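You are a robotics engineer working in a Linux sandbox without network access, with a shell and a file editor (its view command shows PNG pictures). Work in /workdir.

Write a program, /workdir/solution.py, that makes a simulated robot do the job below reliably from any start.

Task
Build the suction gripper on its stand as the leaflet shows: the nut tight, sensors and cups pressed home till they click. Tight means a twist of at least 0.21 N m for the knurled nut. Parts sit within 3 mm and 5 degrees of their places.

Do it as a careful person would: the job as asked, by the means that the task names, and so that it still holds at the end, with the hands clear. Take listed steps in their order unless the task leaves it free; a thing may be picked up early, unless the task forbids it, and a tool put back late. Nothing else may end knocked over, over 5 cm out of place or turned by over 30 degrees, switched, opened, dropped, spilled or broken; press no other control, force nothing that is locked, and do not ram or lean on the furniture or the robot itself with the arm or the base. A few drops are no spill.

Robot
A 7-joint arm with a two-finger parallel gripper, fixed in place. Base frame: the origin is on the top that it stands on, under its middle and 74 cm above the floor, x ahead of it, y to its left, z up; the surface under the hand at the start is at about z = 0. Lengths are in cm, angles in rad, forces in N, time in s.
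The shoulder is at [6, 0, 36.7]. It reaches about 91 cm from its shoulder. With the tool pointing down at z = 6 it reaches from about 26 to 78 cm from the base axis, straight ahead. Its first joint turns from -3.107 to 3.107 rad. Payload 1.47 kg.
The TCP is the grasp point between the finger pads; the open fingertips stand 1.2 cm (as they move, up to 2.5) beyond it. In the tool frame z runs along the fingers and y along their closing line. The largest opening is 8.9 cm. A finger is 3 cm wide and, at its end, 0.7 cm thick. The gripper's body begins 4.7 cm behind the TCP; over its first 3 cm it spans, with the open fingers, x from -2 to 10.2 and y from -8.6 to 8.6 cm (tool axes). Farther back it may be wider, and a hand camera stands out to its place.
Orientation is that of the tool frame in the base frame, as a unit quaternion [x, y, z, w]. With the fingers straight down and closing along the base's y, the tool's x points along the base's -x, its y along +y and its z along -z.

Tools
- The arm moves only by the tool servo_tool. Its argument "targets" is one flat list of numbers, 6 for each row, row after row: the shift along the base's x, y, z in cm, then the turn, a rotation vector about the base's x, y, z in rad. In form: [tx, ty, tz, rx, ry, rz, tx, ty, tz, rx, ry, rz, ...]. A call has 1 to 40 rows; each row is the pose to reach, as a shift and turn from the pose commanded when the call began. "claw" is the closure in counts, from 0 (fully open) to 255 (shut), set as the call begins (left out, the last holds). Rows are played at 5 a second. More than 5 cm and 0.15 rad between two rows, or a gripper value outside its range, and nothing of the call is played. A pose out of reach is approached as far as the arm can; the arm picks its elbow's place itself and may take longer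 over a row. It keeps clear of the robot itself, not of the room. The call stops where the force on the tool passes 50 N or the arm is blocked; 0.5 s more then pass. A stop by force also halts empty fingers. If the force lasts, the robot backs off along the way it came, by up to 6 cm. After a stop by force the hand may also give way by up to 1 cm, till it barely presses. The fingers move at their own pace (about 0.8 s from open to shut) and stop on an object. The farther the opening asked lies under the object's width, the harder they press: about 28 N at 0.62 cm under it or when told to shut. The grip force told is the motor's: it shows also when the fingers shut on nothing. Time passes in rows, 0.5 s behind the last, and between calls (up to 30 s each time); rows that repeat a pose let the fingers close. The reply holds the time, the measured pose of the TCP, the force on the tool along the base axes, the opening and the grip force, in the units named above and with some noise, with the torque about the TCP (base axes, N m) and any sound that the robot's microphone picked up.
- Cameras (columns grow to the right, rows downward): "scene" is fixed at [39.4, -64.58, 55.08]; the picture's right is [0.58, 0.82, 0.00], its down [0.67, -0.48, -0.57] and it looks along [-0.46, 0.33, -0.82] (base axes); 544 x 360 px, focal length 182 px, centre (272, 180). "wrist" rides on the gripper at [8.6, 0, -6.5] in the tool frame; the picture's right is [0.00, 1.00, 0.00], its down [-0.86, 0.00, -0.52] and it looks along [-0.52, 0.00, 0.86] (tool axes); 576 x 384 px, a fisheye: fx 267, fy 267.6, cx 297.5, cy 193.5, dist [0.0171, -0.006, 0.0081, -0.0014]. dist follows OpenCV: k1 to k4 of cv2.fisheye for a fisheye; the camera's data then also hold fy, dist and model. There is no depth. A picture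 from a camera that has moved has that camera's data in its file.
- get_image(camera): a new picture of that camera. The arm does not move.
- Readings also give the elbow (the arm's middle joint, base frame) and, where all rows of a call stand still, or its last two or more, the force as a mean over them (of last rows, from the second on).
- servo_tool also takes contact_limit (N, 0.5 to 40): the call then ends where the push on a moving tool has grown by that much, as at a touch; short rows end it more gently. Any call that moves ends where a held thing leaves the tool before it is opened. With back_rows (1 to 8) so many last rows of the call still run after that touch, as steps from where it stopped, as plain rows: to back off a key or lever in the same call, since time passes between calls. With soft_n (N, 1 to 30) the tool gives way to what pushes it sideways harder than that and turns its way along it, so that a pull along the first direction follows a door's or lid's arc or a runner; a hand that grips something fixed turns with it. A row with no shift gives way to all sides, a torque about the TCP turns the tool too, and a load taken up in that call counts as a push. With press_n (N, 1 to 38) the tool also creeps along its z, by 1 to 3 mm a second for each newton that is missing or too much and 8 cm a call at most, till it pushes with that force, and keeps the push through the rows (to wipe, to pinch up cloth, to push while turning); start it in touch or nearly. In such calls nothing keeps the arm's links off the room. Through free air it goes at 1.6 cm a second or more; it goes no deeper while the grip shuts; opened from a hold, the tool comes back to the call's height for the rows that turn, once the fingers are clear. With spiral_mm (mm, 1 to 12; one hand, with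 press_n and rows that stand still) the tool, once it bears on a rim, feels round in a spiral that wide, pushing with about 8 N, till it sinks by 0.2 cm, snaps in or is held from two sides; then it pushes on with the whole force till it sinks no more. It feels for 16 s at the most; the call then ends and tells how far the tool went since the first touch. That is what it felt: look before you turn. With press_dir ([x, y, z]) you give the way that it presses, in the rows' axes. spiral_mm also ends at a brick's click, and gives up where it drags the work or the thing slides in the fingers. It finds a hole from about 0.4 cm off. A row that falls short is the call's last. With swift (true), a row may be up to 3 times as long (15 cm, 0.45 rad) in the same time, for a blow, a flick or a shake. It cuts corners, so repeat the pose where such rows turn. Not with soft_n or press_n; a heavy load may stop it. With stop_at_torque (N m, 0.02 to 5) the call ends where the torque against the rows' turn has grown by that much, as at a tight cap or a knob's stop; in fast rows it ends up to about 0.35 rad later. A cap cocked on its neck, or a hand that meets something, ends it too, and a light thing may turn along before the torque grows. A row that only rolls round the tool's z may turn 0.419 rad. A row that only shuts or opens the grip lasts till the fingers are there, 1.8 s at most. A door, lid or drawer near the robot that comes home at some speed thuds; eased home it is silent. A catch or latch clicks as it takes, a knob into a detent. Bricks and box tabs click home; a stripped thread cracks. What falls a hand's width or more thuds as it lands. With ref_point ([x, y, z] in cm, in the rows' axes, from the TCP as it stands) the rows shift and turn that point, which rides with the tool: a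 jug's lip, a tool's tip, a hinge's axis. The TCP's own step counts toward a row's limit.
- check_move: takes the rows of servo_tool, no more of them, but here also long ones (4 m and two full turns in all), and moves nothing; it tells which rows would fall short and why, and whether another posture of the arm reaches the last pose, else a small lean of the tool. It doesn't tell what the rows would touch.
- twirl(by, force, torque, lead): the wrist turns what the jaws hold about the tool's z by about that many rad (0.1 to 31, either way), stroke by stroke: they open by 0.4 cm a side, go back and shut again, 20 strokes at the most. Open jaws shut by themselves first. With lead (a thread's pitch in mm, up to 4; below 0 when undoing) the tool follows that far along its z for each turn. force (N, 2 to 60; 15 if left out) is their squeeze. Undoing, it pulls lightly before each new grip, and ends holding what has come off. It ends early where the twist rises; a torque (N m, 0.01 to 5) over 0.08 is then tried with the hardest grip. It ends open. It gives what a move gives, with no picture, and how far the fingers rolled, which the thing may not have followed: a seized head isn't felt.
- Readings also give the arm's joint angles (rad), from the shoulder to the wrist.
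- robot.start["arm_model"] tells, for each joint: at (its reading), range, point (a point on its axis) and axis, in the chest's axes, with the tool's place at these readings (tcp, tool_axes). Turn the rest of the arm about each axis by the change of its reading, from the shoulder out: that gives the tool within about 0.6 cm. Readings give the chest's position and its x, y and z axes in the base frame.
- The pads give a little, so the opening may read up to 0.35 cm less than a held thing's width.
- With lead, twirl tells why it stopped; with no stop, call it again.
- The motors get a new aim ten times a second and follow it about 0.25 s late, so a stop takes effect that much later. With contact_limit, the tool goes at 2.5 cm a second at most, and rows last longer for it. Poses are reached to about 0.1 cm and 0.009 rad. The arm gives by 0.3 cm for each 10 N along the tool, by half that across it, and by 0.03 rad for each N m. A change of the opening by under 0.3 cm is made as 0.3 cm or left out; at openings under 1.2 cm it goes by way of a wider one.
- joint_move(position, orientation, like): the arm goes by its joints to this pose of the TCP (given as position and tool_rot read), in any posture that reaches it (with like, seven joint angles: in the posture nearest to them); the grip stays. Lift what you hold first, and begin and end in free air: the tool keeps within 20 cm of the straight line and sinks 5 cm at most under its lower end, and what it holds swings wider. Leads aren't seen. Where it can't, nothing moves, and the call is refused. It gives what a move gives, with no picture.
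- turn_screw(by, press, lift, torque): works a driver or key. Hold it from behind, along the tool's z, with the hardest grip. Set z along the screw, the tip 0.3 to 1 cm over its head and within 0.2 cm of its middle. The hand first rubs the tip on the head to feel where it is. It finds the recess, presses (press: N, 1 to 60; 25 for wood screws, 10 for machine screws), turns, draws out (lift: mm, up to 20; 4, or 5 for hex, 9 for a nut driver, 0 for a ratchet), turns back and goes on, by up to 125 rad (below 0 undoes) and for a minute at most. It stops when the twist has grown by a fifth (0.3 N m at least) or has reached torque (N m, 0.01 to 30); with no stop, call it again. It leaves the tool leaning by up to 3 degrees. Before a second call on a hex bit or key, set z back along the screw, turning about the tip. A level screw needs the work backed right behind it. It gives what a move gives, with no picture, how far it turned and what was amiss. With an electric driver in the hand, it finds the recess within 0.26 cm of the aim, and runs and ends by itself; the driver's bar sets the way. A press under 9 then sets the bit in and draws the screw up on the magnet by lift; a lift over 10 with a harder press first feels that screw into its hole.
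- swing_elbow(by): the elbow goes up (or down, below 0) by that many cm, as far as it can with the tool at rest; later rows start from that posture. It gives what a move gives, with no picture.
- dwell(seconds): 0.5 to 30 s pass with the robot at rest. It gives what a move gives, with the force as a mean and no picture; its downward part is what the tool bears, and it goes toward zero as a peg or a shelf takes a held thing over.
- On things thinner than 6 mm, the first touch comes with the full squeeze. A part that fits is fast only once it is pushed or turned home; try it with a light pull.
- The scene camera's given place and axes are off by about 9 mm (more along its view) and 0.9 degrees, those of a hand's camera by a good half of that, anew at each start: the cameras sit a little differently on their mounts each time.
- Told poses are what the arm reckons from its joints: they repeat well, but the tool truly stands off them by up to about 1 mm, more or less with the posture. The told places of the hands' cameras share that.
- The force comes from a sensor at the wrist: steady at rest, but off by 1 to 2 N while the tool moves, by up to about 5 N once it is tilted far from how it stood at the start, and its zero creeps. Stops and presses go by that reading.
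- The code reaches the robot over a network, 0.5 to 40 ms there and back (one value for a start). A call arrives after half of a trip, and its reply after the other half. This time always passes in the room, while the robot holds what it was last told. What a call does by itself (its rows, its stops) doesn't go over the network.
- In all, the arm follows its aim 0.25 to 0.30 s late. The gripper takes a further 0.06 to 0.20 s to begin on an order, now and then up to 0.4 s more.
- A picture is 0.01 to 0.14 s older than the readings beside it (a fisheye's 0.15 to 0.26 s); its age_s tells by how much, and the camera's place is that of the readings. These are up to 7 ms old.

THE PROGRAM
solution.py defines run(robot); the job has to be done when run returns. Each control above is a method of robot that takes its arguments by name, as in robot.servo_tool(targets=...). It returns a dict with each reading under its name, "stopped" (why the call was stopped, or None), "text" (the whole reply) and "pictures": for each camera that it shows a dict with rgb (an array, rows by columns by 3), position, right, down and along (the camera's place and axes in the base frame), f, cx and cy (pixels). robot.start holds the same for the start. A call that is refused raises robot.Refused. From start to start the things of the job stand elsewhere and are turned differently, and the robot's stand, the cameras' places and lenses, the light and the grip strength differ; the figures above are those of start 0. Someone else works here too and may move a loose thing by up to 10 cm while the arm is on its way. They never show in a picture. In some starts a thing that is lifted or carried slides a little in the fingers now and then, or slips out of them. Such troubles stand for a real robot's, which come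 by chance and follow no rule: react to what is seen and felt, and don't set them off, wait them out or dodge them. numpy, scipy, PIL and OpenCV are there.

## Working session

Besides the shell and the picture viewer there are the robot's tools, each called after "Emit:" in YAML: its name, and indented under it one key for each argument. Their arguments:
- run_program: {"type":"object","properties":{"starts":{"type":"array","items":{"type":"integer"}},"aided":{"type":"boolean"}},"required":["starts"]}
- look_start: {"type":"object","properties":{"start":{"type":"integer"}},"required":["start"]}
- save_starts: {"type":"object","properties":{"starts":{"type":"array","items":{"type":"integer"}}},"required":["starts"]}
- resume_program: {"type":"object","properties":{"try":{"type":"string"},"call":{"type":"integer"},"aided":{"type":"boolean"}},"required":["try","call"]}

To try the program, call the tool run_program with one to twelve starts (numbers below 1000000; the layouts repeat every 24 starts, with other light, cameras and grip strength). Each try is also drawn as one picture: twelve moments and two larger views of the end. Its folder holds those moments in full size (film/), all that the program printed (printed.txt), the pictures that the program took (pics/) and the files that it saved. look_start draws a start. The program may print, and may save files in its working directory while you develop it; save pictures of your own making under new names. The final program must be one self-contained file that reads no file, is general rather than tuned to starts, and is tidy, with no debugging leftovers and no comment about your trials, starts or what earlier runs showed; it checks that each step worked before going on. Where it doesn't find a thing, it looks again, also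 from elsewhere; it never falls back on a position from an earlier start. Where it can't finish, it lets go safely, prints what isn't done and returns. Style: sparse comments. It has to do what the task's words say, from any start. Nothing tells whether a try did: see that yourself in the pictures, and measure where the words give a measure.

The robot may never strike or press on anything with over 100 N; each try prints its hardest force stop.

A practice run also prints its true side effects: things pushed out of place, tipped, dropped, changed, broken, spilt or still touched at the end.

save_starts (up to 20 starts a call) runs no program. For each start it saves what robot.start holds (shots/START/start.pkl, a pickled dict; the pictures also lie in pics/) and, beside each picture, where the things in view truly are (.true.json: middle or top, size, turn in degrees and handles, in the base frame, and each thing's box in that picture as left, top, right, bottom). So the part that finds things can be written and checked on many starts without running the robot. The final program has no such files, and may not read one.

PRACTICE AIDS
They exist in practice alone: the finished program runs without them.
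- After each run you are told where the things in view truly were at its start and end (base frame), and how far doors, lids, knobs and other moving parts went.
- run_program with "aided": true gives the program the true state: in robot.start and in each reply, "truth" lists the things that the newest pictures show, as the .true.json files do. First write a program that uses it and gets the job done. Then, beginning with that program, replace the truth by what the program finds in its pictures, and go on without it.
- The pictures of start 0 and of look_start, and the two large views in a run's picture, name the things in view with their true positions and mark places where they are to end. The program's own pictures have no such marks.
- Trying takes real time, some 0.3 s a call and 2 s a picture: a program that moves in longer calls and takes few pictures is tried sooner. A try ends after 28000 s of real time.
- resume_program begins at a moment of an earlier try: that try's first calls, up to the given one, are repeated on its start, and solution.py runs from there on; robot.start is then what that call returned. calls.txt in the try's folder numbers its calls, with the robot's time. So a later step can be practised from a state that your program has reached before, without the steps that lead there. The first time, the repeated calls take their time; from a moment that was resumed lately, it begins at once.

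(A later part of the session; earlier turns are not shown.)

```bash
cd /workdir && cat src/30_search.py src/40_world.py
```

```text
# ---------------------------------------------------------------- finding things

class Map:
    """The views laid onto a grid over the table, in the axes of a frame."""

    def __init__(self, frame, x, y, step, views, cover=()):
        self.frame, self.step, self.views = frame, step, views
        self.x, self.y = np.meshgrid(np.arange(*x, step), np.arange(*y, step))
        self.points = apply(frame, np.dstack([self.x, self.y, 0 * self.x]))
        self.open = [view.unhidden(cover) for view in views]

    def layer(self, tone, z, unseen=0.0):
        """The mean of a tone over the views that see each point at height z."""
        P = self.points + np.multiply.outer(z, Z)
        total, weight = 0.01 * unseen, 0.01
        for view, mask in zip(self.views, self.open):
            uv = view.project(P)
            w = view.inside(uv) * view.sample(mask, uv) * 900 / ((P - view.eye) ** 2).sum(2)
            total, weight = total + w * view.sample(view.tones[tone], uv), weight + w
        return (total / weight).astype(np.float32)

    def peaks(self, layer, pattern, radius, turns, count, apart, allowed=True):
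        """Where a pattern fits best; pattern(P) gives pairs of a region and its weight."""
        ticks = np.arange(-round(radius / self.step), round(radius / self.step) + 1) * self.step
        P = np.dstack([*np.meshgrid(ticks, ticks), np.zeros((len(ticks),) * 2)]).reshape(-1, 3)
        scores = []
        for turn in turns:
            kernel = sum(w * region / region.sum() for region, w in pattern(apply(pose(turn=-turn * Z), P)))
            scores.append(cv2.filter2D(layer, -1, kernel.reshape(len(ticks), -1).astype(np.float32)))
        best, which, out = np.where(allowed, np.max(scores, 0), 0), np.argmax(scores, 0), []
        while len(out) < count and best.max() > 0.1:
            at = np.unravel_index(best.argmax(), best.shape)
            out.append((best[at], self.frame @ pose((self.x[at], self.y[at], 0), turns[which[at]] * Z)))
            best[np.hypot(self.x - self.x[at], self.y - self.y[at]) < apart] = 0
        return out


def section(kind, z):
    def pattern(P):
        d = SHAPES[kind].distances(P + z * Z).min(1)
        return (d < 0, 1), ((d > 0.5) & (d < 1.6), -1)
    return pattern


def leaflet_foot(P):
    x, y = abs(P[:, 0]), P[:, 1]
    strip = (y > 0.2) & (y < 1.7)
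    return (strip & (x < 21), 1), ((y < -0.2) & (y > -1.7) & (x < 21), -0.6), (strip & (x > 21) & (x < 24), -0.4)


ON_TABLE = (1.5, 1.5, 0.02, 0, 0, 0.12)
ASKEW = (1.5, 1.5, 1.5, 0.2, 0.2, 0.2)


def find_flat(kind, grid, tone, z, others, count=3):
    """The best fit of a thing that lies flat on the table and looks the same after half a turn."""
    found = [Body(kind, T) for _, T in grid.peaks(grid.layer(tone, z), section(kind, z - 0.1), 15,
                                                  np.arange(0, np.pi, np.pi / 36), count, 6)]
    for body in found:
        fit(body, nearest_views(grid.views, body.centre, 4), others, ON_TABLE, (8, 6, 4, 3, 2, 2))
    return max(found, key=lambda b: b.score * min(b.seen, 60), default=None)


def find_askew(kind, grid, tone, others):
    """Fits of a frame that has come to rest at any height and tilt, from a random search through the tone."""
    volume = np.pad(np.dstack([grid.layer(tone, z) for z in np.arange(0, 15, grid.step)]).swapaxes(0, 1), 1)
    corner = np.array([grid.x.min(), grid.y.min(), 0]) - grid.step
    P = np.array(list(itertools.product(np.arange(-8, 8.1), np.arange(-7, 7.1), [0.0])))
    (inside, _), (outside, _) = section(kind, 0.4)(P)
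    weights = (inside / inside.sum() - outside / outside.sum())[inside | outside]
    random, count, odds = np.random.default_rng(0), 40000, volume.ravel().astype(float) ** 6 + 1e-12
    R = Rotation.from_euler('ZYZ', random.random((count, 3)) ** (1, 2, 1) * (2 * np.pi, np.pi / 2, np.pi))
    cells = np.unravel_index(random.choice(odds.size, count, p=odds / odds.sum()), volume.shape)
    at = corner + grid.step * np.column_stack(cells) - R.apply(random.choice(P[inside], count))
    for spread in (1, 0.8, 0.6, 0.4, 0.3, 0.2, 0):
        Q = P[inside | outside] @ R.as_matrix().swapaxes(1, 2) + at[:, None]
        score = ndimage.map_coordinates(volume, ((Q - corner) / grid.step).T, order=1).T @ weights
        best = np.repeat(np.argsort(-score)[:300], 20)
        jitter = spread * random.normal(size=(len(best), 6)) * (np.arange(len(best)) % 20 > 0)[:, None]
        at, R = at[best] + jitter[:, :3], Rotation.from_rotvec(0.15 * jitter[:, 3:]) * R[best]
    starts = []
    for T in (grid.frame @ pose(p, turn) @ pose(-0.4 * Z) for p, turn in zip(at[::20], R[::20].as_rotvec())):
        if len(starts) < 4 and all(np.linalg.norm((T - U)[:3, 3]) + 5 * angle(T[:3, 2], U[:3, 2]) > 1.5 for U in starts):
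            starts.append(T)
    return [fit(Body(kind, T), nearest_views(grid.views, T[:3, 3], 5), others, ASKEW, (12, 10, 8, 6, 4, 3, 2, 2))
            for T in starts]


def turned_over(frame, views, others):
    T = frame.T @ pose(2 * frame.shape.half[0, 2] * Z, np.pi * X)
    return fit(Body(frame.kind, T), nearest_views(views, frame.centre, 4), others, (0.3, 0.3, 0.3, 0.02, 0.02, 0.02))


def find_leaflet(frame, views):
    grid = Map(frame, (-40, 40), (0, 36), 0.5, views)
    found = grid.peaks(grid.layer(SOLID, 0.4, 0.5), leaflet_foot, 25, np.arange(-0.2, 0.21, 0.02), 1, 5,
                       (abs(grid.x) < 10) & (grid.y > 10) & (grid.y < 26))
    score, T = found[0] if found else (0, frame @ pose(17 * Y))
    leaflet = Body('leaflet', T @ pose(turn=(np.pi / 2 - 0.47) * X))
    leaflet.score = score
    return leaflet


def find_stand(views):
    """The stand, with its y toward the leaflet."""
    plinth = [Body('plinth', np.eye(4))]
    grid = Map(np.eye(4), (-50, 85), (-85, 85), 0.5, views, plinth)
    stand = find_flat('stand', grid, SOLID, 1.0, plinth, 5)
    if stand:
        stand.T = max(stand.T, stand.T @ pose(turn=np.pi * Z), key=lambda T: find_leaflet(T, views).score)
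    return stand


def nearest_views(views, point, count):
    return sorted((v for v in views if v.shows(point)), key=lambda v: np.linalg.norm(v.eye - point))[:count]


# Each small part's tone, where that lies along its axis, and the tilts at which the part comes to rest.
LOOKS = {'stem': (YELLOW, 1.62, (0, 1.66)), 'sensor': (ORANGE, 2.7, (0, 1.66, 1.29, np.pi)),
         'cup': (BLACK, 1.2, (0, 1.34, np.pi)), 'nut': (LIGHT, 1.1, (0, np.pi / 2, np.pi))}


def mark(part):
    return apply(part.T, LOOKS[part.kind][1] * Z) if part.kind in LOOKS else part.centre


def tilt(part):
    return angle(part.axis, Z)


def resting(kind, at, lean=0.0, turn=0.0):
    """A part that rests on the level of at, with its toned middle above it."""
    part = Body(kind, pose(turn=turn * Z) @ pose(turn=lean * Y))
    part.T[:3, 3] = at - (*mark(part)[:2], apply(part.T, part.shape.skin)[:, 2].min())
    return part


def settled(part):
    """The pose into which a part sinks when it is let go on the table."""
    rest = min(LOOKS[part.kind][2] if part.kind in LOOKS else (0, np.pi / 2, np.pi), key=lambda lean: abs(lean - tilt(part)))
    T = nudged(part.T, np.r_[0 * Z, (rest - tilt(part)) * unit(np.cross(Z, part.axis))], mark(part))
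    return shifted(T, -apply(T, part.shape.skin)[:, 2].min() * Z)


def spot(P):
    return (r < 0.6, 1), ((r > 1.7) & (r < 2.3), -0.8)


def rim(P):
    return ((r > 1.15) & (r < 1.5), 1), ((r > 0.7) & (r < 1.0), -0.6), ((r > 1.8) & (r < 2.2), -0.4)


def dot(P):
    return (r < 0.4, 1), ((r > 0.7) & (r < 1.2), -1)


def clues(kind):
    """What gives a part away: a tone, its pattern and its height."""
    tone, _, leans = LOOKS[kind]
    spots = [(tone, spot, mark(resting(kind, 0 * Z, lean))[2]) for lean in leans[:2]]
    return spots + {'nut': [(HOLE, dot, 1.5), (EDGE, rim, 1.4)], 'cup': [(EDGE, rim, 2.2)]}.get(kind, [])


def bedding(part, others):
    """The gap between a part and what is nearest to it; below zero where it would be sunk in."""
    skin = apply(part.T, part.shape.skin)
    return min(skin[:, 2].min(), *(b.gap(skin) for b in others if b is not part))


def best_rest(kind, at, views, others):
    """Tries each way in which the part can rest near a point."""
    def settle(start, spread, spans=(6, 4, 3, 2)):
        return fit(start, views, others, spread, spans)

    def value(part):
        return merit(part) + min(bedding(part, others) + 0.2, 0)

    views, found = nearest_views(views, at, 4), []
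    for lean in LOOKS[kind][2]:
        lying = np.sin(lean) > 0.1
        for turn in np.arange(0, 6.28, np.pi / 3) if lying else [0]:
            found.append(settle(resting(kind, at, lean, turn), (0.5, 0.5, 0.03, 0, 0, 0.5 * lying)))
        if found[0].score > 0.85:
            break
    best = max(found, key=value)
    if 0.2 < best.score < 0.65:
        starts = [Body(kind, shifted(b.T, d)) for b in {best, found[0]} for d in ring(0.6, n=5)]
        best = max([best] + [settle(b, (0.5, 0.5, 0.03, 0, 0, 0.3 * (np.sin(tilt(b)) > 0.1))) for b in starts], key=value)
    found.sort(key=merit, reverse=True)
    if found[0].score > 0.25 and value(best) < 0.65 and len(views) > 1:
        starts = [Body(kind, b.T) for b in {best, *found[:3]}]
        starts += [resting(kind, at * (1, 1, 0) + max(at[2] - 1, 0.2) * Z, 0.45, k * np.pi / 2) for k in range(4)]
        leaning = max((settle(b, (0.5, 0.5, 0.4, 0.25, 0.25, 0.25), (6, 4, 3, 3, 2, 2)) for b in starts), key=value)
        if value(leaning) > value(best) + 0.12:
            return leaning
    return best


def merit(part):
    return part.score * part.seen / (part.seen + 5) - 0.04 * (tilt(part) > 0.1)


# ---------------------------------------------------------------- the work place

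COUNTS = {'carrier': 1, 'guide': 1, 'stem': 4, 'sensor': 2, 'cup': 4, 'nut': 1}
FRAMES = ('carrier', 'guide')
# The least share of its outline that must show for a part to count as seen.
PLAIN = {'carrier': 0.35, 'guide': 0.35, 'stem': 0.3, 'sensor': 0.38, 'cup': 0.45, 'nut': 0.38}
LINK_RADIUS = 6.0


class World:
    """What is known of the table and the things on it."""

    def __init__(self):
        self.plinth = Body('plinth', np.eye(4))
        self.stand = self.holder = self.leaflet = self.table = self.bare = None
        self.walls, self.loose, self.ghosts, self.planned, self.mounted = [], [], [], [], {}

    @property
    def things(self):
        return [b for b in (self.plinth, self.stand, self.holder, self.leaflet) if b] + self.parts

    @property
    def parts(self):
        return [*self.mounted.values(), *self.loose]

    def lacking(self, kind):
        return COUNTS[kind] - sum(b.kind == kind for b in self.parts)

    def floor(self, P, below):
        """The height of the highest surface, up to below, that a part at each point would rest on."""
        flat, top = P.reshape(-1, 3) * (1, 1, 0), np.zeros(P.size // 3)
        for body in self.things:
            if body.kind in ('stand', 'holder', *FRAMES) and tilt(body) < 0.1:
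                wide = body.shape.half[:, 0] > 1.15
                for z in set((body.shape.mid + body.shape.half)[wide, 2] + body.T[2, 3]):
                    i, d = body.near(flat + (z - 0.15) * Z, 0)
                    i = i[(d.min(1) < 0) & (z < below)]
                    top[i] = np.maximum(top[i], z)
        return top.reshape(P.shape[:-1])

    def find_bounds(self, views):
        """The leaflet, the bare table, and walls at its back and far end."""
        frame = self.stand.T
        self.leaflet = find_leaflet(frame, views)
        self.table = Map(frame, (-70, 80), (-60, 50), 1.0, views)
        bare = cv2.morphologyEx(np.uint8(self.table.layer(SOLID, 0, 1) < 0.35), cv2.MORPH_OPEN, np.ones((3, 3)))
        labels = ndimage.label(bare)[0]
        self.bare = labels == np.bincount(labels[labels > 0], minlength=1).argmax()
        x, y = self.table.x[self.bare], self.table.y[self.bare]
        self.extent = min(x.min(), -45), max(x.max(), 45), min(y.min(), -25), max(y.max(), 27)
        self.walls = [Body('wall', frame @ pose(self.extent[1] * X)),
                      Body('wall', frame @ pose(self.extent[3] * Y, np.pi / 2 * Z))]

    def find_frames(self, views):
        grid = Map(self.stand.T, self.extent[:2], self.extent[2:], 0.5, views, self.things)
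        if not self.holder:
            holder = find_flat('holder', grid, LIGHT, HOLDER_TOP, self.things)
            self.holder = holder if holder and merit(holder) > 0.3 else None
        for kind, tone, z in (('guide', SCARLET, 0.8), ('carrier', LIGHT, 1.0)):
            if not self.lacking(kind):
                continue
            frame = find_flat(kind, grid, tone, z, self.things, 4)
            if not frame or merit(frame) < 0.6:
                space = Map(self.stand.T, self.extent[:2], self.extent[2:], 0.6, views, [self.plinth, self.leaflet])
                askew = max(find_askew(kind, space, tone, self.things), key=merit)
                frame = askew if not frame or merit(askew) > merit(frame) + 0.1 else frame
            frame = max(frame, turned_over(frame, views, self.things), key=merit)
            if merit(frame) > PLAIN[kind]:
                self.loose.append(frame)

    def find_seated(self, kind, seat, views):
        """Finds a part that has come to rest in a seat, or on its rim."""
        found = max((fit(Body(kind, shifted(seat, z * Z)), nearest_views(views, seat[:3, 3], 4), self.things,
                         (0.15, 0.15, 0.15, 0.03, 0.03, 0), (4, 3, 2, 2)) for z in (0, 0.4, 0.8)), key=merit)
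        if self.trust(found) > PLAIN[kind] + 0.08:
            self.loose.append(found)

    def find_small(self, views, below=2.0):
        """Finds the small parts that are lacking, on surfaces up to a height."""
        x0, x1, y0, y1 = np.add(self.extent, (4, -4, 2, -4)) if below < 3 else (-9, 9, -8, 8)
        cover = [b for b in self.things if b.kind not in LOOKS] if below < 3 else ()
        grid = Map(self.stand.T, (x0, x1), (y0, y1), 0.3, views, cover)
        floor = self.floor(grid.points, below)
        card = apply(inv(self.leaflet.T), grid.points)
        allowed = (abs(card[..., 0]) > 22) | (card[..., 1] < -0.4)
        for kind in filter(self.lacking, LOOKS):
            seeds = []
            for tone, pattern, z in clues(kind):
                peaks = [T[:3, 3] for _, T in grid.peaks(grid.layer(tone, floor + z), pattern, 2.5, [0], 30, 1.5, allowed)]
                peaks = [at + self.floor(at, below) * Z for at in peaks]
                seeds += enumerate(at for at in peaks if self.is_free(at + z * Z, 0.5))
            found, tried = [], []
            for _, at in sorted(seeds, key=lambda seed: seed[0]):
                if all(np.linalg.norm(at - p) > 1.2 for p in tried) and len(tried) < self.lacking(kind) + 9:
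                    tried.append(at)
                    part = best_rest(kind, at, views, self.things)
                    self.tried = getattr(self, 'tried', []) + [part]  # DEBUG
                    if self.fits(part):
                        found = self.distinct(found + [part])
                    if sum(self.trust(b) > PLAIN[kind] + 0.14 for b in found) >= self.lacking(kind):
                        break
            for part in found:
                if self.lacking(kind) and self.trust(part) > PLAIN[kind]:
                    self.loose.append(part)

    def has_left(self, body, views):
        """Whether the views plainly show that a thing is not at its place."""
        check = fit(Body(body.kind, body.T), nearest_views(views, body.centre, 4),
                    [b for b in self.things if b is not body], (0.2, 0.2, 0.02, 0, 0, 0.01), (3, 2))
        return check.seen > 45 and check.score < 0.2

    def confirms(self, part, views, afresh=False):
        """Fits a part to new views, if need be in any way that it can rest there; tells whether they show it."""
        others = [b for b in self.things if b is not part]
        spin = 0.1 if part.kind not in LOOKS or np.sin(tilt(part)) > 0.1 else 0
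        rock = 0.02 * (part.kind in FRAMES and np.linalg.norm(part.T - settled(part)) + tilt(part) > 0.1)
        found = fit(Body(part.kind, part.T), views, others, (0.5, 0.5, 0.02 + 5 * rock, rock, rock, spin))
        if afresh and part.kind in LOOKS and merit(found) < PLAIN[part.kind] + 0.25:
            at = mark(part) * (1, 1, 0)
            found = max(found, best_rest(part.kind, at + self.floor(at, part.centre[2]) * Z, views, others), key=merit)
        part.score, part.seen = found.score, found.seen
        if merit(found) > PLAIN[part.kind] + 0.12 * (not afresh):
            part.T = found.T
            return True
        return False

    def update(self, views, seats):
        """Forgets what the views show to have left, and finds what is lacking; seats are pairs of a kind and a pose."""
        def stays(body):
            near = nearest_views(views, body.centre, 4)
            return not near or self.confirms(body, near) or body.seen < 45

        if self.holder and self.has_left(self.holder, views):
            self.holder = None
        self.loose = list(filter(stays, self.loose))
        self.find_frames(views)
        if not self.lacking('guide') and not any(b.kind == 'guide' for b in self.mounted.values()):
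            self.mounted = {step: b for step, b in self.mounted.items() if b.kind != 'stem' or not self.has_left(b, views)}
        for kind, seat in seats:
            if self.lacking(kind) and all(np.linalg.norm((b.T - seat)[:3, 3]) > 1.2 or b.kind != kind for b in self.loose):
                self.find_seated(kind, seat, views)
        self.find_small(views)
        if any(map(self.lacking, LOOKS)):
            self.find_small(views, 11)

    def distinct(self, parts):
        best = []
        for part in sorted(parts, key=self.trust, reverse=True):
            if all(np.linalg.norm(mark(part) - mark(b)) > 1.4 for b in best):
                best.append(part)
        return best

    def fits(self, part):
        """Whether a part could lie there: in nothing else, and borne by something."""
        return -0.3 < bedding(part, self.things) < 0.4 and self.is_free(mark(part), 0.3)

    def trust(self, part):
        """Less where little of it shows, or where a closer look has found none before."""
        doubts = sum(b.kind == part.kind and np.linalg.norm(b.centre - part.centre) < 1.5 for b in self.ghosts)
        return part.score * part.seen / (part.seen + 30) - 0.15 * doubts

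    def is_free(self, point, margin):
        return min(b.gap(point[None]) for b in self.things) > margin

    def is_bare(self, at, view, held):
        """Checks a place on the table, and strikes it off where something has been put there."""
        P = at + np.vstack([ring(r) for r in np.arange(0.5, 8 if held.kind in FRAMES else 4, 0.5)])
        uv = view.project(P)[None]
        seen = view.inside(uv) * view.sample(view.unhidden([held]), uv)
        if (seen * view.sample(view.tones[SOLID], uv)).sum() < 12 + 0.05 * seen.sum():
            return True
        self.bare &= np.linalg.norm(self.table.points - at, axis=2) > 6
        return False

    def free_spots(self, part, count=4):
        """Places on the bare table, in easy reach and far from other things."""
        P = self.table.points.reshape(-1, 3)
        room = ndimage.distance_transform_edt(self.bare).ravel()
        for body in self.loose:
            if body is not part:
                i, d = body.near(P + 0.5 * Z, 10)
                room[i] = np.minimum(room[i], d.min(1))
        reach = np.linalg.norm((P - SHOULDER)[:, :2], axis=1)
        to_stand = np.linalg.norm(P - self.stand.T[:3, 3], axis=1)
        need = 7 if part.kind in FRAMES else 2.5
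        value = (np.minimum(room - need, 5) - 0.4 * np.maximum(abs(reach - 50) - 5, 0) - 0.02 * to_stand
                 - 0.5 * np.maximum(17 + need - to_stand, 0) - 0.5 * np.maximum(self.table.y.ravel() - 3, 0))
        value[room < need + 1] = -99
        spots = []
        while len(spots) < count and value.max() > -99:
            spots.append(P[value.argmax()] * (1, 1, 0))
            value[np.linalg.norm(P - spots[-1], axis=1) < 7] = -99
        return spots

    def clearance(self, tool, width, links=(), load=None, skip=()):
        """The least gap, up to 2.5, of the hand, the arm's links and a carried part from all else.

        Heights are known better than places, so what lies beneath counts as farther."""
        hand = Body('hand', tool, hand_shape(round(width, 1)))
        skin = apply(tool, hand.shape.skin)
        gap = min(2.5, (skin[:, 2] * np.where(hand.shape.skin[:, 2] > -3, 6, 0.7)).min())
        carried = None if load is None else apply(load.T, load.shape.skin) + 0.5 * Z
        for body in (b for b in self.things[::-1] + self.walls + self.planned if b not in skip):
            if gap < 0:
                break
            if body.kind not in COUNTS:
                gap = body.gap(skin + 0.3 * Z, gap if load is None else body.gap(carried, gap))
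            elif np.linalg.norm(body.centre - tool[:3, 3]) < 40:
                points, lower = apply(body.T, body.shape.skin), Z * (body.kind in FRAMES)
                gap = hand.gap(points - 0.3 * lower, gap if load is None else load.gap(points - 0.5 * lower, gap))
            if len(links) and body is not self.plinth:
                gap = min(body.gap(links, LINK_RADIUS + gap), links[:, 2].min()) - LINK_RADIUS
        return gap
```

```bash
cd /workdir && cat src/20_vision.py src/x_debug.py; cat tmp/ed.py tmp/c21.py tmp/ls1.py tmp/lg.sh
```

```text
# ---------------------------------------------------------------- pictures

TABLE_BLUE = np.array([70, 100, 145])
SOLID, BLACK, SCARLET, ORANGE, YELLOW, LIGHT, EDGE, HOLE = range(8)


def ramp(v, zero, one):
    return np.clip((v - zero) / (one - zero), 0, 1)


def white_balance(picture):
    """The gains that bring the table top to its standard colour."""
    rgb = cv2.blur(np.asarray(picture['rgb'], np.float32), (5, 5)).reshape(-1, 3)
    rgb = rgb[rgb[:, 2] > 50]
    blueness = rgb[:, 2] / (rgb[:, 0] + 1)
    return (TABLE_BLUE / np.median(rgb[blueness > 0.85 * np.percentile(blueness, 95)], 0)).astype(np.float32)


class View:
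    """A picture, with the tool's pose and the hand's opening when it was taken."""

    def __init__(self, picture, tool, width, mount, gains):
        self.data, self.tool = picture, tool
        self.rgb = np.asarray(picture['rgb'], np.float32) * gains
        self.told = from_axes(picture['position'], picture['right'], picture['along'])
        self.T = self.told @ mount
        self.hand = Body('hand', tool, hand_shape(round(width, 1), False))

    @cached_property
    def tones(self):
        """How well each pixel fits each tone, from 0 to 1; SOLID is all that is not table."""
        r, g, b = cv2.split(cv2.GaussianBlur(self.rgb, (0, 0), 0.7))
        level, warmth, hue = (r + g + b) / 3, (r - b) / (r + b + 10), (g - b) / np.maximum(r - b, 1)
        solid, warm = ramp(warmth, -0.26, -0.14), ramp(warmth, 0.14, 0.26)
        return [solid, ramp(warmth, -0.3, -0.2) * ramp(level, 55, 38), warm * ramp(hue, 0.22, 0.12),
                warm * ramp(hue, 0.1, 0.2) * ramp(hue, 0.58, 0.48), warm * ramp(hue, 0.48, 0.58),
                solid * (1 - warm) * ramp(level, 60, 95), ramp(np.hypot(*np.gradient(level)) / np.sqrt(level + 10), 0.1, 0.8),
                ramp(level / (cv2.blur(level, (15, 15)) + 1), 0.9, 0.6)]

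    @cached_property
    def grain(self):
        smooth = cv2.blur(self.rgb[100:-100, 100:-100], (1, 3))
        return np.median(np.linalg.norm(smooth[:, 2:] - smooth[:, :-2], axis=2)) / 1.7

    def unhidden(self, bodies):
        """1 where the picture shows neither the hand nor what stands tall of these bodies."""
        mask = np.ones(self.rgb.shape[:2], np.float32)
        for body in [self.hand, *bodies]:
            for P in body.shape.shells():
                P = apply(body.T, P)
                if P[:, 2].max() > 2.5:
                    uv = self.project(P)[(P - self.eye) @ self.T[:3, 2] > 0.5]
                    if len(uv) > 2:
                        cv2.fillConvexPoly(mask, cv2.convexHull(uv.round().astype(np.int32)), 0)
        return cv2.erode(mask, np.ones((5, 5)))

    @property
    def eye(self):
        return self.T[:3, 3]

    def project(self, P, T=None):
        T, c = self.T if T is None else T, self.data
        q = (P - T[:3, 3]) @ T[:3, :3]
        r = np.hypot(q[..., 0], q[..., 1]) + 1e-9
        if c.get('model') == 'fisheye':
            t = np.arctan2(r, q[..., 2])
            k, t2 = c['dist'], np.minimum(t * t, 2.0)
            scale = t * (1 + t2 * (k[0] + t2 * (k[1] + t2 * (k[2] + t2 * k[3])))) / r
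        else:
            scale = 1 / np.maximum(q[..., 2], 1e-3)
        return np.stack([c['cx'] + c['f'] * scale * q[..., 0], c['cy'] + c.get('fy', c['f']) * scale * q[..., 1]], -1)

    def inside(self, uv, border=4):
        c, (h, w) = self.data, self.rgb.shape[:2]
        u, v = uv[..., 0], uv[..., 1]
        ok = (u > border) & (u < w - 1 - border) & (v > border) & (v < h - 1 - border)
        if c.get('model') == 'fisheye':
            ok &= np.hypot(u - c['cx'], v - c['cy']) < 1.07 * c['f'] - border
        return ok

    def shows(self, point):
        ray = self.eye + np.outer(np.arange(4, 14, 0.5), unit(point - self.eye))
        return self.inside(self.project(point), 12) and self.hand.gap(ray) > 0

    def sample(self, image, uv):
        return cv2.remap(image, uv.astype(np.float32), None, cv2.INTER_LINEAR)

    def outline(self, body, others):
        """The visible outline of a body: points in its frame, picture normals, materials, and which are faint."""
        P, tangent, out, material, is_mark = body.shape.contour(apply(inv(body.T), self.eye))
        W = apply(body.T, P)
        uv = self.project(W)
        i = np.flatnonzero(self.inside(uv, 6))
        lift = np.where(is_mark[i, None], np.where(P[i, 2:] > 0, 0.14, -0.14) * Z, 0.05 * out[i])
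        start = apply(body.T, P[i] + lift)
        ray = unit(start - self.eye)
        distance = np.linalg.norm(start - self.eye, axis=1)[:, None]
        steps = np.hstack([np.minimum(np.arange(4, 14, 0.6) - distance, -1),
                           np.maximum(np.sinh(np.linspace(-2.9, 2.4, 60)) * 1.6, 2 - distance)])
        line = (start[:, None] + steps[..., None] * ray[:, None]).reshape(-1, 3)
        met, own = np.full(steps.shape, -1), np.zeros(steps.shape, bool)
        for other in [self.hand] + [b for b in others if b is not body] + [body]:
            margin = 0 if other is body else 0.2 if other is self.hand else 0.03
            j, d = other.near(line, margin + 0.01)
            within = d.min(1) < margin
            met.flat[j[within]] = other.shape.material[d.argmin(1)[within]]
            own.flat[j[within]] = other is body or other is self.hand
        first = np.arange(len(i)), (met >= 0).argmax(1)
        faint = (GROUP[met[first]] == GROUP[material[i]]) & ~is_mark[i]
        keep = ((met[first] < 0) | (steps[first] > 0.01)) & ~(faint & own[first]) & (W[i, 2] > -0.3)
        i, faint = i[keep], faint[keep] | (is_mark[i] & (material[i] == DARK) & (body.shape.material == DARK).all())[keep]
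        along = unit(self.project(apply(body.T, P[i] + 0.02 * tangent[i])) - uv[i])
        normal = along[:, ::-1] * (1, -1)
        normal *= np.sign(((self.project(apply(body.T, P[i] + 0.02 * out[i])) - uv[i]) * normal).sum(1))[:, None]
        return P[i], normal, material[i], faint

    def find_edges(self, uv, normal, material, faint, span):
        """The likeliest edge across each outline point: its offset in px and its strength."""
        s = np.arange(-2 * span - 3, 2 * span + 4) / 2
        along = normal[:, ::-1] * (1, -1)
        colour = sum(self.sample(self.rgb, (uv + k * along)[:, None] + s[:, None] * normal[:, None])
                     for k in (-1, 0, 1)) / 3
        drop = colour[:, :-4] - colour[:, 4:]
        step = (drop * CONTRAST[material][:, None]).sum(2)
        either = faint | (material == STEEL)
        step[either] = np.linalg.norm(drop[either], axis=2) / 1.7
        s = s[2:-2]
        peak = (step[:, 1:-1] >= step[:, :-2]) & (step[:, 1:-1] >= step[:, 2:])
        weighed = np.sqrt(np.maximum(step[:, 1:-1], 0)) * peak * np.exp(-0.5 * (s[1:-1] / (0.8 * span)) ** 2)
        k, n = weighed.argmax(1) + 1, np.arange(len(uv))
        a, b, c = step[n, k - 1], step[n, k], step[n, k + 1]
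        offset = s[k] + 0.25 * np.clip((a - c) / np.minimum(a - 2 * b + c, -1e-6), -1, 1)
        return offset, np.where(weighed.max(1) > 0, b, 0)


def solve(residuals, spread, weights, scale, start=None):
    """Robust Gauss-Newton; spread is the prior deviation of each unknown from zero."""
    spread = np.asarray(spread, float)
    x = np.zeros(len(spread)) if start is None else np.array(start, float)
    free = np.flatnonzero(spread > 0)
    r = residuals(x)
    J = np.column_stack([(residuals(x + 1e-4 * np.eye(len(x))[k]) - r) / 1e-4 for k in free])
    prior, dx = np.diag(spread[free] ** -2.0), np.zeros(len(free))
    for _ in range(5):
        w = weights / (1 + ((r + J @ dx) / scale) ** 2) ** 2
        dx = -np.linalg.solve(J.T @ (w[:, None] * J) + prior, J.T @ (w * r) + prior @ x[free])
    x[free] += dx
    return x


class Match:
    """The edges that a view shows along a body's outline."""

    def __init__(self, view, body, others):
        self.view, self.body, self.bias = view, body, 0.0
        self.P, self.normal, self.material, self.faint = view.outline(body, others)
        self.vote = np.where(self.faint, 0.5, 1)

    def search(self, span):
        uv = self.view.project(apply(self.body.T, self.P))
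        self.offset, strength = self.view.find_edges(uv + self.bias * self.normal, self.normal, self.material,
                                                     self.faint, span)
        self.found = uv + self.offset[:, None] * self.normal
        self.weight = self.vote * np.clip((strength - 1 - 1.6 * self.view.grain) / np.where(self.faint, 6, 15), 0, 1)

    def misses(self, T, camera=None):
        return ((self.view.project(apply(T, self.P), camera) - self.found) * self.normal).sum(1)

    def again(self, view, body):
        """The same edges, as they were found, in a later view of a held part."""
        later = copy.copy(self)
        later.view, later.body, later.bias, later.vote = view, body, self.offset[:, None], self.weight + 0.01
        return later


def matches(bodies, views, others):
    found = [Match(view, body, others) for body in bodies for view in views]
    return [m for m in found if len(m.P) >= 6]


def nudged(T, x, about, axes=np.eye(3)):
    """T after a shift x[:3] and a turn x[3:] about a point, both in the given axes."""
    return pose(about + axes @ x[:3], axes @ x[3:]) @ pose(-about) @ T


def support(found):
    """The share of the outline that lies on an edge of the right kind."""
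    for m in found:
        m.search(2)
    hits = sum((m.weight / (1 + (m.offset / 0.8) ** 4)).sum() for m in found)
    return hits / sum(m.vote.sum() for m in found) if found else 0.0


def fit(body, views, others, spread, spans=(6, 4, 3, 2, 2), axes=np.eye(3), about=None, like=None):
    """Moves the body onto the edges in the views, as far as spread (3 shifts, 3 turns) allows."""
    T0, x, found = body.T, np.zeros(6), []
    about = body.centre if about is None else about
    for k, span in enumerate(spans):
        if k in (0, len(spans) - 2):
            found = [like.again(view, body) for view in views] if like else matches([body], views, others)
        if not found:
            break
        for m in found:
            m.search(span)
        x = solve(lambda x: np.concatenate([m.misses(nudged(T0, x, about, axes)) for m in found]), spread,
                  np.concatenate([m.weight for m in found]), span / 2, x)
        body.T = nudged(T0, x, about, axes)
    body.score, body.seen = support(found), sum(len(m.P) for m in found)
    return body


def calibrate(bodies, views, others, mount, spans=(8, 6, 4, 3, 2, 2)):
    """Fits the camera's true seat on the hand together with bodies that lie on the table."""
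    x = np.r_[mount[:3, 3], turn_between(np.eye(4), mount), np.zeros(6 * len(bodies))]
    spread = np.r_[[0.6] * 3, [0.012] * 3, [2, 2, 0.02, 0, 0, 0.2] * len(bodies)]
    starts = [(b.T, b.centre) for b in bodies]

    def place(x):
        return {b: nudged(T, x[6 * k + 6:6 * k + 12], about) for k, (b, (T, about)) in enumerate(zip(bodies, starts))}

    def residuals(x):
        T, seat = place(x), pose(x[:3], x[3:6])
        return np.concatenate([m.misses(T[m.body], m.view.told @ seat) for m in found])

    for k, span in enumerate(spans):
        if k in (0, len(spans) - 3):
            found = matches(bodies, views, others)
        for m in found:
            m.search(span)
        x = solve(residuals, spread, np.concatenate([m.weight for m in found]), span / 2, x)
        mount = pose(x[:3], x[3:6])
        for view in views:
            view.T = view.told @ mount
        for body, T in place(x).items():
            body.T = T
    return mount


import pickle, time, sys
np.set_printoptions(suppress=True, linewidth=200)
LOG = open('log.txt', 'w') if __name__ != '__main__' and 'NOLOG' not in globals() else None
_print = print
NOTES = []
def say(*a):
    _print(*a, file=LOG, flush=True)
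def print(*a):
    say('##', *a)
    NOTES.append(' '.join(map(str, a))) if LOG else 0
NAMES = {'carrier frame':'carrier','guide frame':'guide','cup stem':'stem','suction cup':'cup','board sensor':'sensor','knurled nut':'nut','parts holder':'holder','leaflet':'leaflet'}
def fmt(T): return f"{T[:3,3].round(2)} yaw {np.degrees(heading(T[:3,0])):.1f} tilt {np.degrees(angle(T[:3,2],Z)):.0f}"
class Spy:
    def __init__(s, robot):
        s.r, s.truth, s.seen, s.n, s.pics, s.t0, s.arm = robot, [], [], 0, 0, time.time(), None
    def __getattr__(s, k):
        f = getattr(s.r, k)
        if k in ('start', 'Refused'): return f
        def call(**kw):
            o = f(**kw); s.n += 1
            if k == 'get_image':
                s.truth = o.get('truth', []); s.seen += s.truth; s.pics += 1
                pickle.dump((o['pictures']['wrist'], s.arm.tool, s.arm.width, s.arm.mount, s.arm.gains, s.truth, state(s.arm)), open(f'v{s.n}.pkl', 'wb'))
            return o
        return call
def state(arm):
    w = arm.world; f = lambda b: b and (b.kind, b.T)
    return dict(stand=f(w.stand), holder=f(w.holder), leaflet=f(w.leaflet), loose=[f(b) for b in w.loose], mounted={k: f(b) for k, b in w.mounted.items()}, held=f(arm.held))
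def debug_reply(arm, o):
    arm.robot.arm, arm.robot.t = arm, o['t']
    skip = ('t:','position','tool_rot','ft_force','torque','width','grasp_force','joint angles','elbow','chest position','chest axes','truth','mean force','joints allow','stops so far','arm_model')
    extra = [l.replace("the force on the tool changed by as much as was asked; the commanded pose now lies on the row's line, as far along as the tool got", 'touch') for l in o['text'].split('\n') if not l.startswith(skip)]
    if extra and o['t'] > 0: say(f'     |{arm.robot.n}', o['t'], o['position'], 'F', o['ft_force'], 'w', o['width'], extra)
def truly(truth, part):
    c = [(np.linalg.norm(part.centre - t['centre']), k) for k, t in enumerate(truth) if NAMES.get(t['name']) == part.kind]
    if not c: return ''
    t = truth[min(c)[1]]
    return f"err {(part.centre - t['centre']).round(1)} T{t['tilt']}" + (f" Y{t['yaw']}" if part.kind in FRAMES else '')
def debug_part(b, part, tag):
    say(f'   {tag}@{b.robot.n} {fmt(part.T)} score {part.score:.2f} {part.seen}', truly(b.robot.truth, part))
def debug_hold(b, firm, slid, best):
    H = inv(b.arm.tool); f = lambda p: f'{((H @ p.T) - b.arm.hold)[:3, 3].round(2)} {np.degrees(turn_between(b.arm.hold, H @ p.T)).round(1)} {p.score:.2f} {p.seen}'
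    say(f'   hold@{b.robot.n} w {b.arm.width} firm', f(firm), 'slid', f(slid), truly(b.robot.truth, firm), 'SLID' if best is slid else '')
def debug_world(b, views):
    w = b.world
    say(f'world@{b.robot.n} stand', fmt(w.stand.T), 'mount', b.arm.mount[:3, 3].round(2), 'extent', np.round(w.extent), f'leaflet {w.leaflet.score:.2f}', 'lacking', [k for k in COUNTS if w.lacking(k)])
    for p in w.loose + [w.holder] * bool(w.holder): say('   ', p.kind, fmt(p.T), f'{p.score:.2f} {p.seen}', truly(b.robot.seen[::-1], p))
    pickle.dump(([(v.data, v.tool) for v in views], b.robot.seen, b.robot.start), open(f'survey{b.searches}.pkl', 'wb')); b.robot.seen = []
def debug_end(b):
    _print(' | '.join(NOTES)[-600:], f'[{b.robot.n} calls, {b.robot.pics} pictures, {time.time() - b.robot.t0:.0f} s, cpu {time.process_time():.0f}]')
def sub(p,a,b):
    p='/workdir/src/'+p; s=open(p).read(); assert s.count(a)==1,(p,a,s.count(a)); open(p,'w').write(s.replace(a,b))
def between(p,a,b,new):
    p='/workdir/src/'+p; s=open(p).read(); assert s.count(a)==1,(p,a,s.count(a)); i=s.index(a); j=s.index(b,i) if b else len(s); open(p,'w').write(s[:i]+new+s[j:])
from crops import *
def world_at(run,n):
    p=pickle.load(open(f'/workdir/runs/{run}/v{n}.pkl','rb'));st=p[6]
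    views,th=load(f'/workdir/runs/{run}/survey0.pkl')
    for v in views: v.T=v.told@p[3]
    w=World();B=lambda x:x and Body(*x)
    w.stand=B(st['stand']);w.find_bounds(views);w.holder=B(st['holder']);w.leaflet=B(st['leaflet'])
    w.loose=[B(x) for x in st['loose']];w.mounted={k:B(x) for k,x in st['mounted'].items()}
    return w,Planner(w,Chain(pickle.load(open(f'/workdir/runs/{run}/survey0.pkl','rb'))[2]))
if __name__=='__main__':
    w,pl=world_at('019_start21',84)
    cup=[b for b in w.loose if b.kind=='cup' and abs(b.centre[1]-30.8)<1][0]
    print(apply(inv(w.stand.T),cup.centre))
    for f in (pl.direct,pl.aside):
        t=time.time();g=f(cup);print(g and (g.cost,fmt(g.tool),g.opening),time.time()-t)
    for g in pl.grasps(cup,True):
        print(fmt(inv(w.stand.T)@g.tool),round(g.cost,2),[round(w.clearance(g.tool,o,skip=[cup]),2) for o in (4.08,3.38)]) if abs(g.tool[:3,3]-g.point)[:2].max()<.01 else 0
from crops import *
ims=[]
for run,ns in (('019_start12',(235,238,241)),('019_start16',(110,113,116))):
    vs=[V(run,n) for n in ns]; st=pickle.load(open(f'/workdir/runs/{run}/v{ns[0]}.pkl','rb'))[6]
    b=[Body(*x) for x in st['loose'] if x[0]=='stem' and x[1][2,2]<.5][0]
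    fit(b,vs,[],(0.5,0.5,0.02,0,0,0.1));print(b.score,b.seen,fmt(b.T))
    c=fit(Body('stem',b.T),vs,[],(0.5,0.5,0.3,0.1,0.1,0.1));print(c.score,c.seen,fmt(c.T))
    for v in vs: ims.append(overlay(v,[b],[],5,(b.centre,215),1.4))
mont(ims,3,'o.png')
#!/bin/bash
# lg.sh run [from-pattern] [lines]
f=/workdir/runs/$1/log.txt
grep -v "^    [a-z]" $f | sed "s/'stopped in row [0-9]*: touch'/T/; s/  */ /g" | cut -c1-${W:-190} | if [ -n "$2" ]; then grep -m1 -B${B:-8} -A${3:-30} -- "$2"; else cat; fi
```

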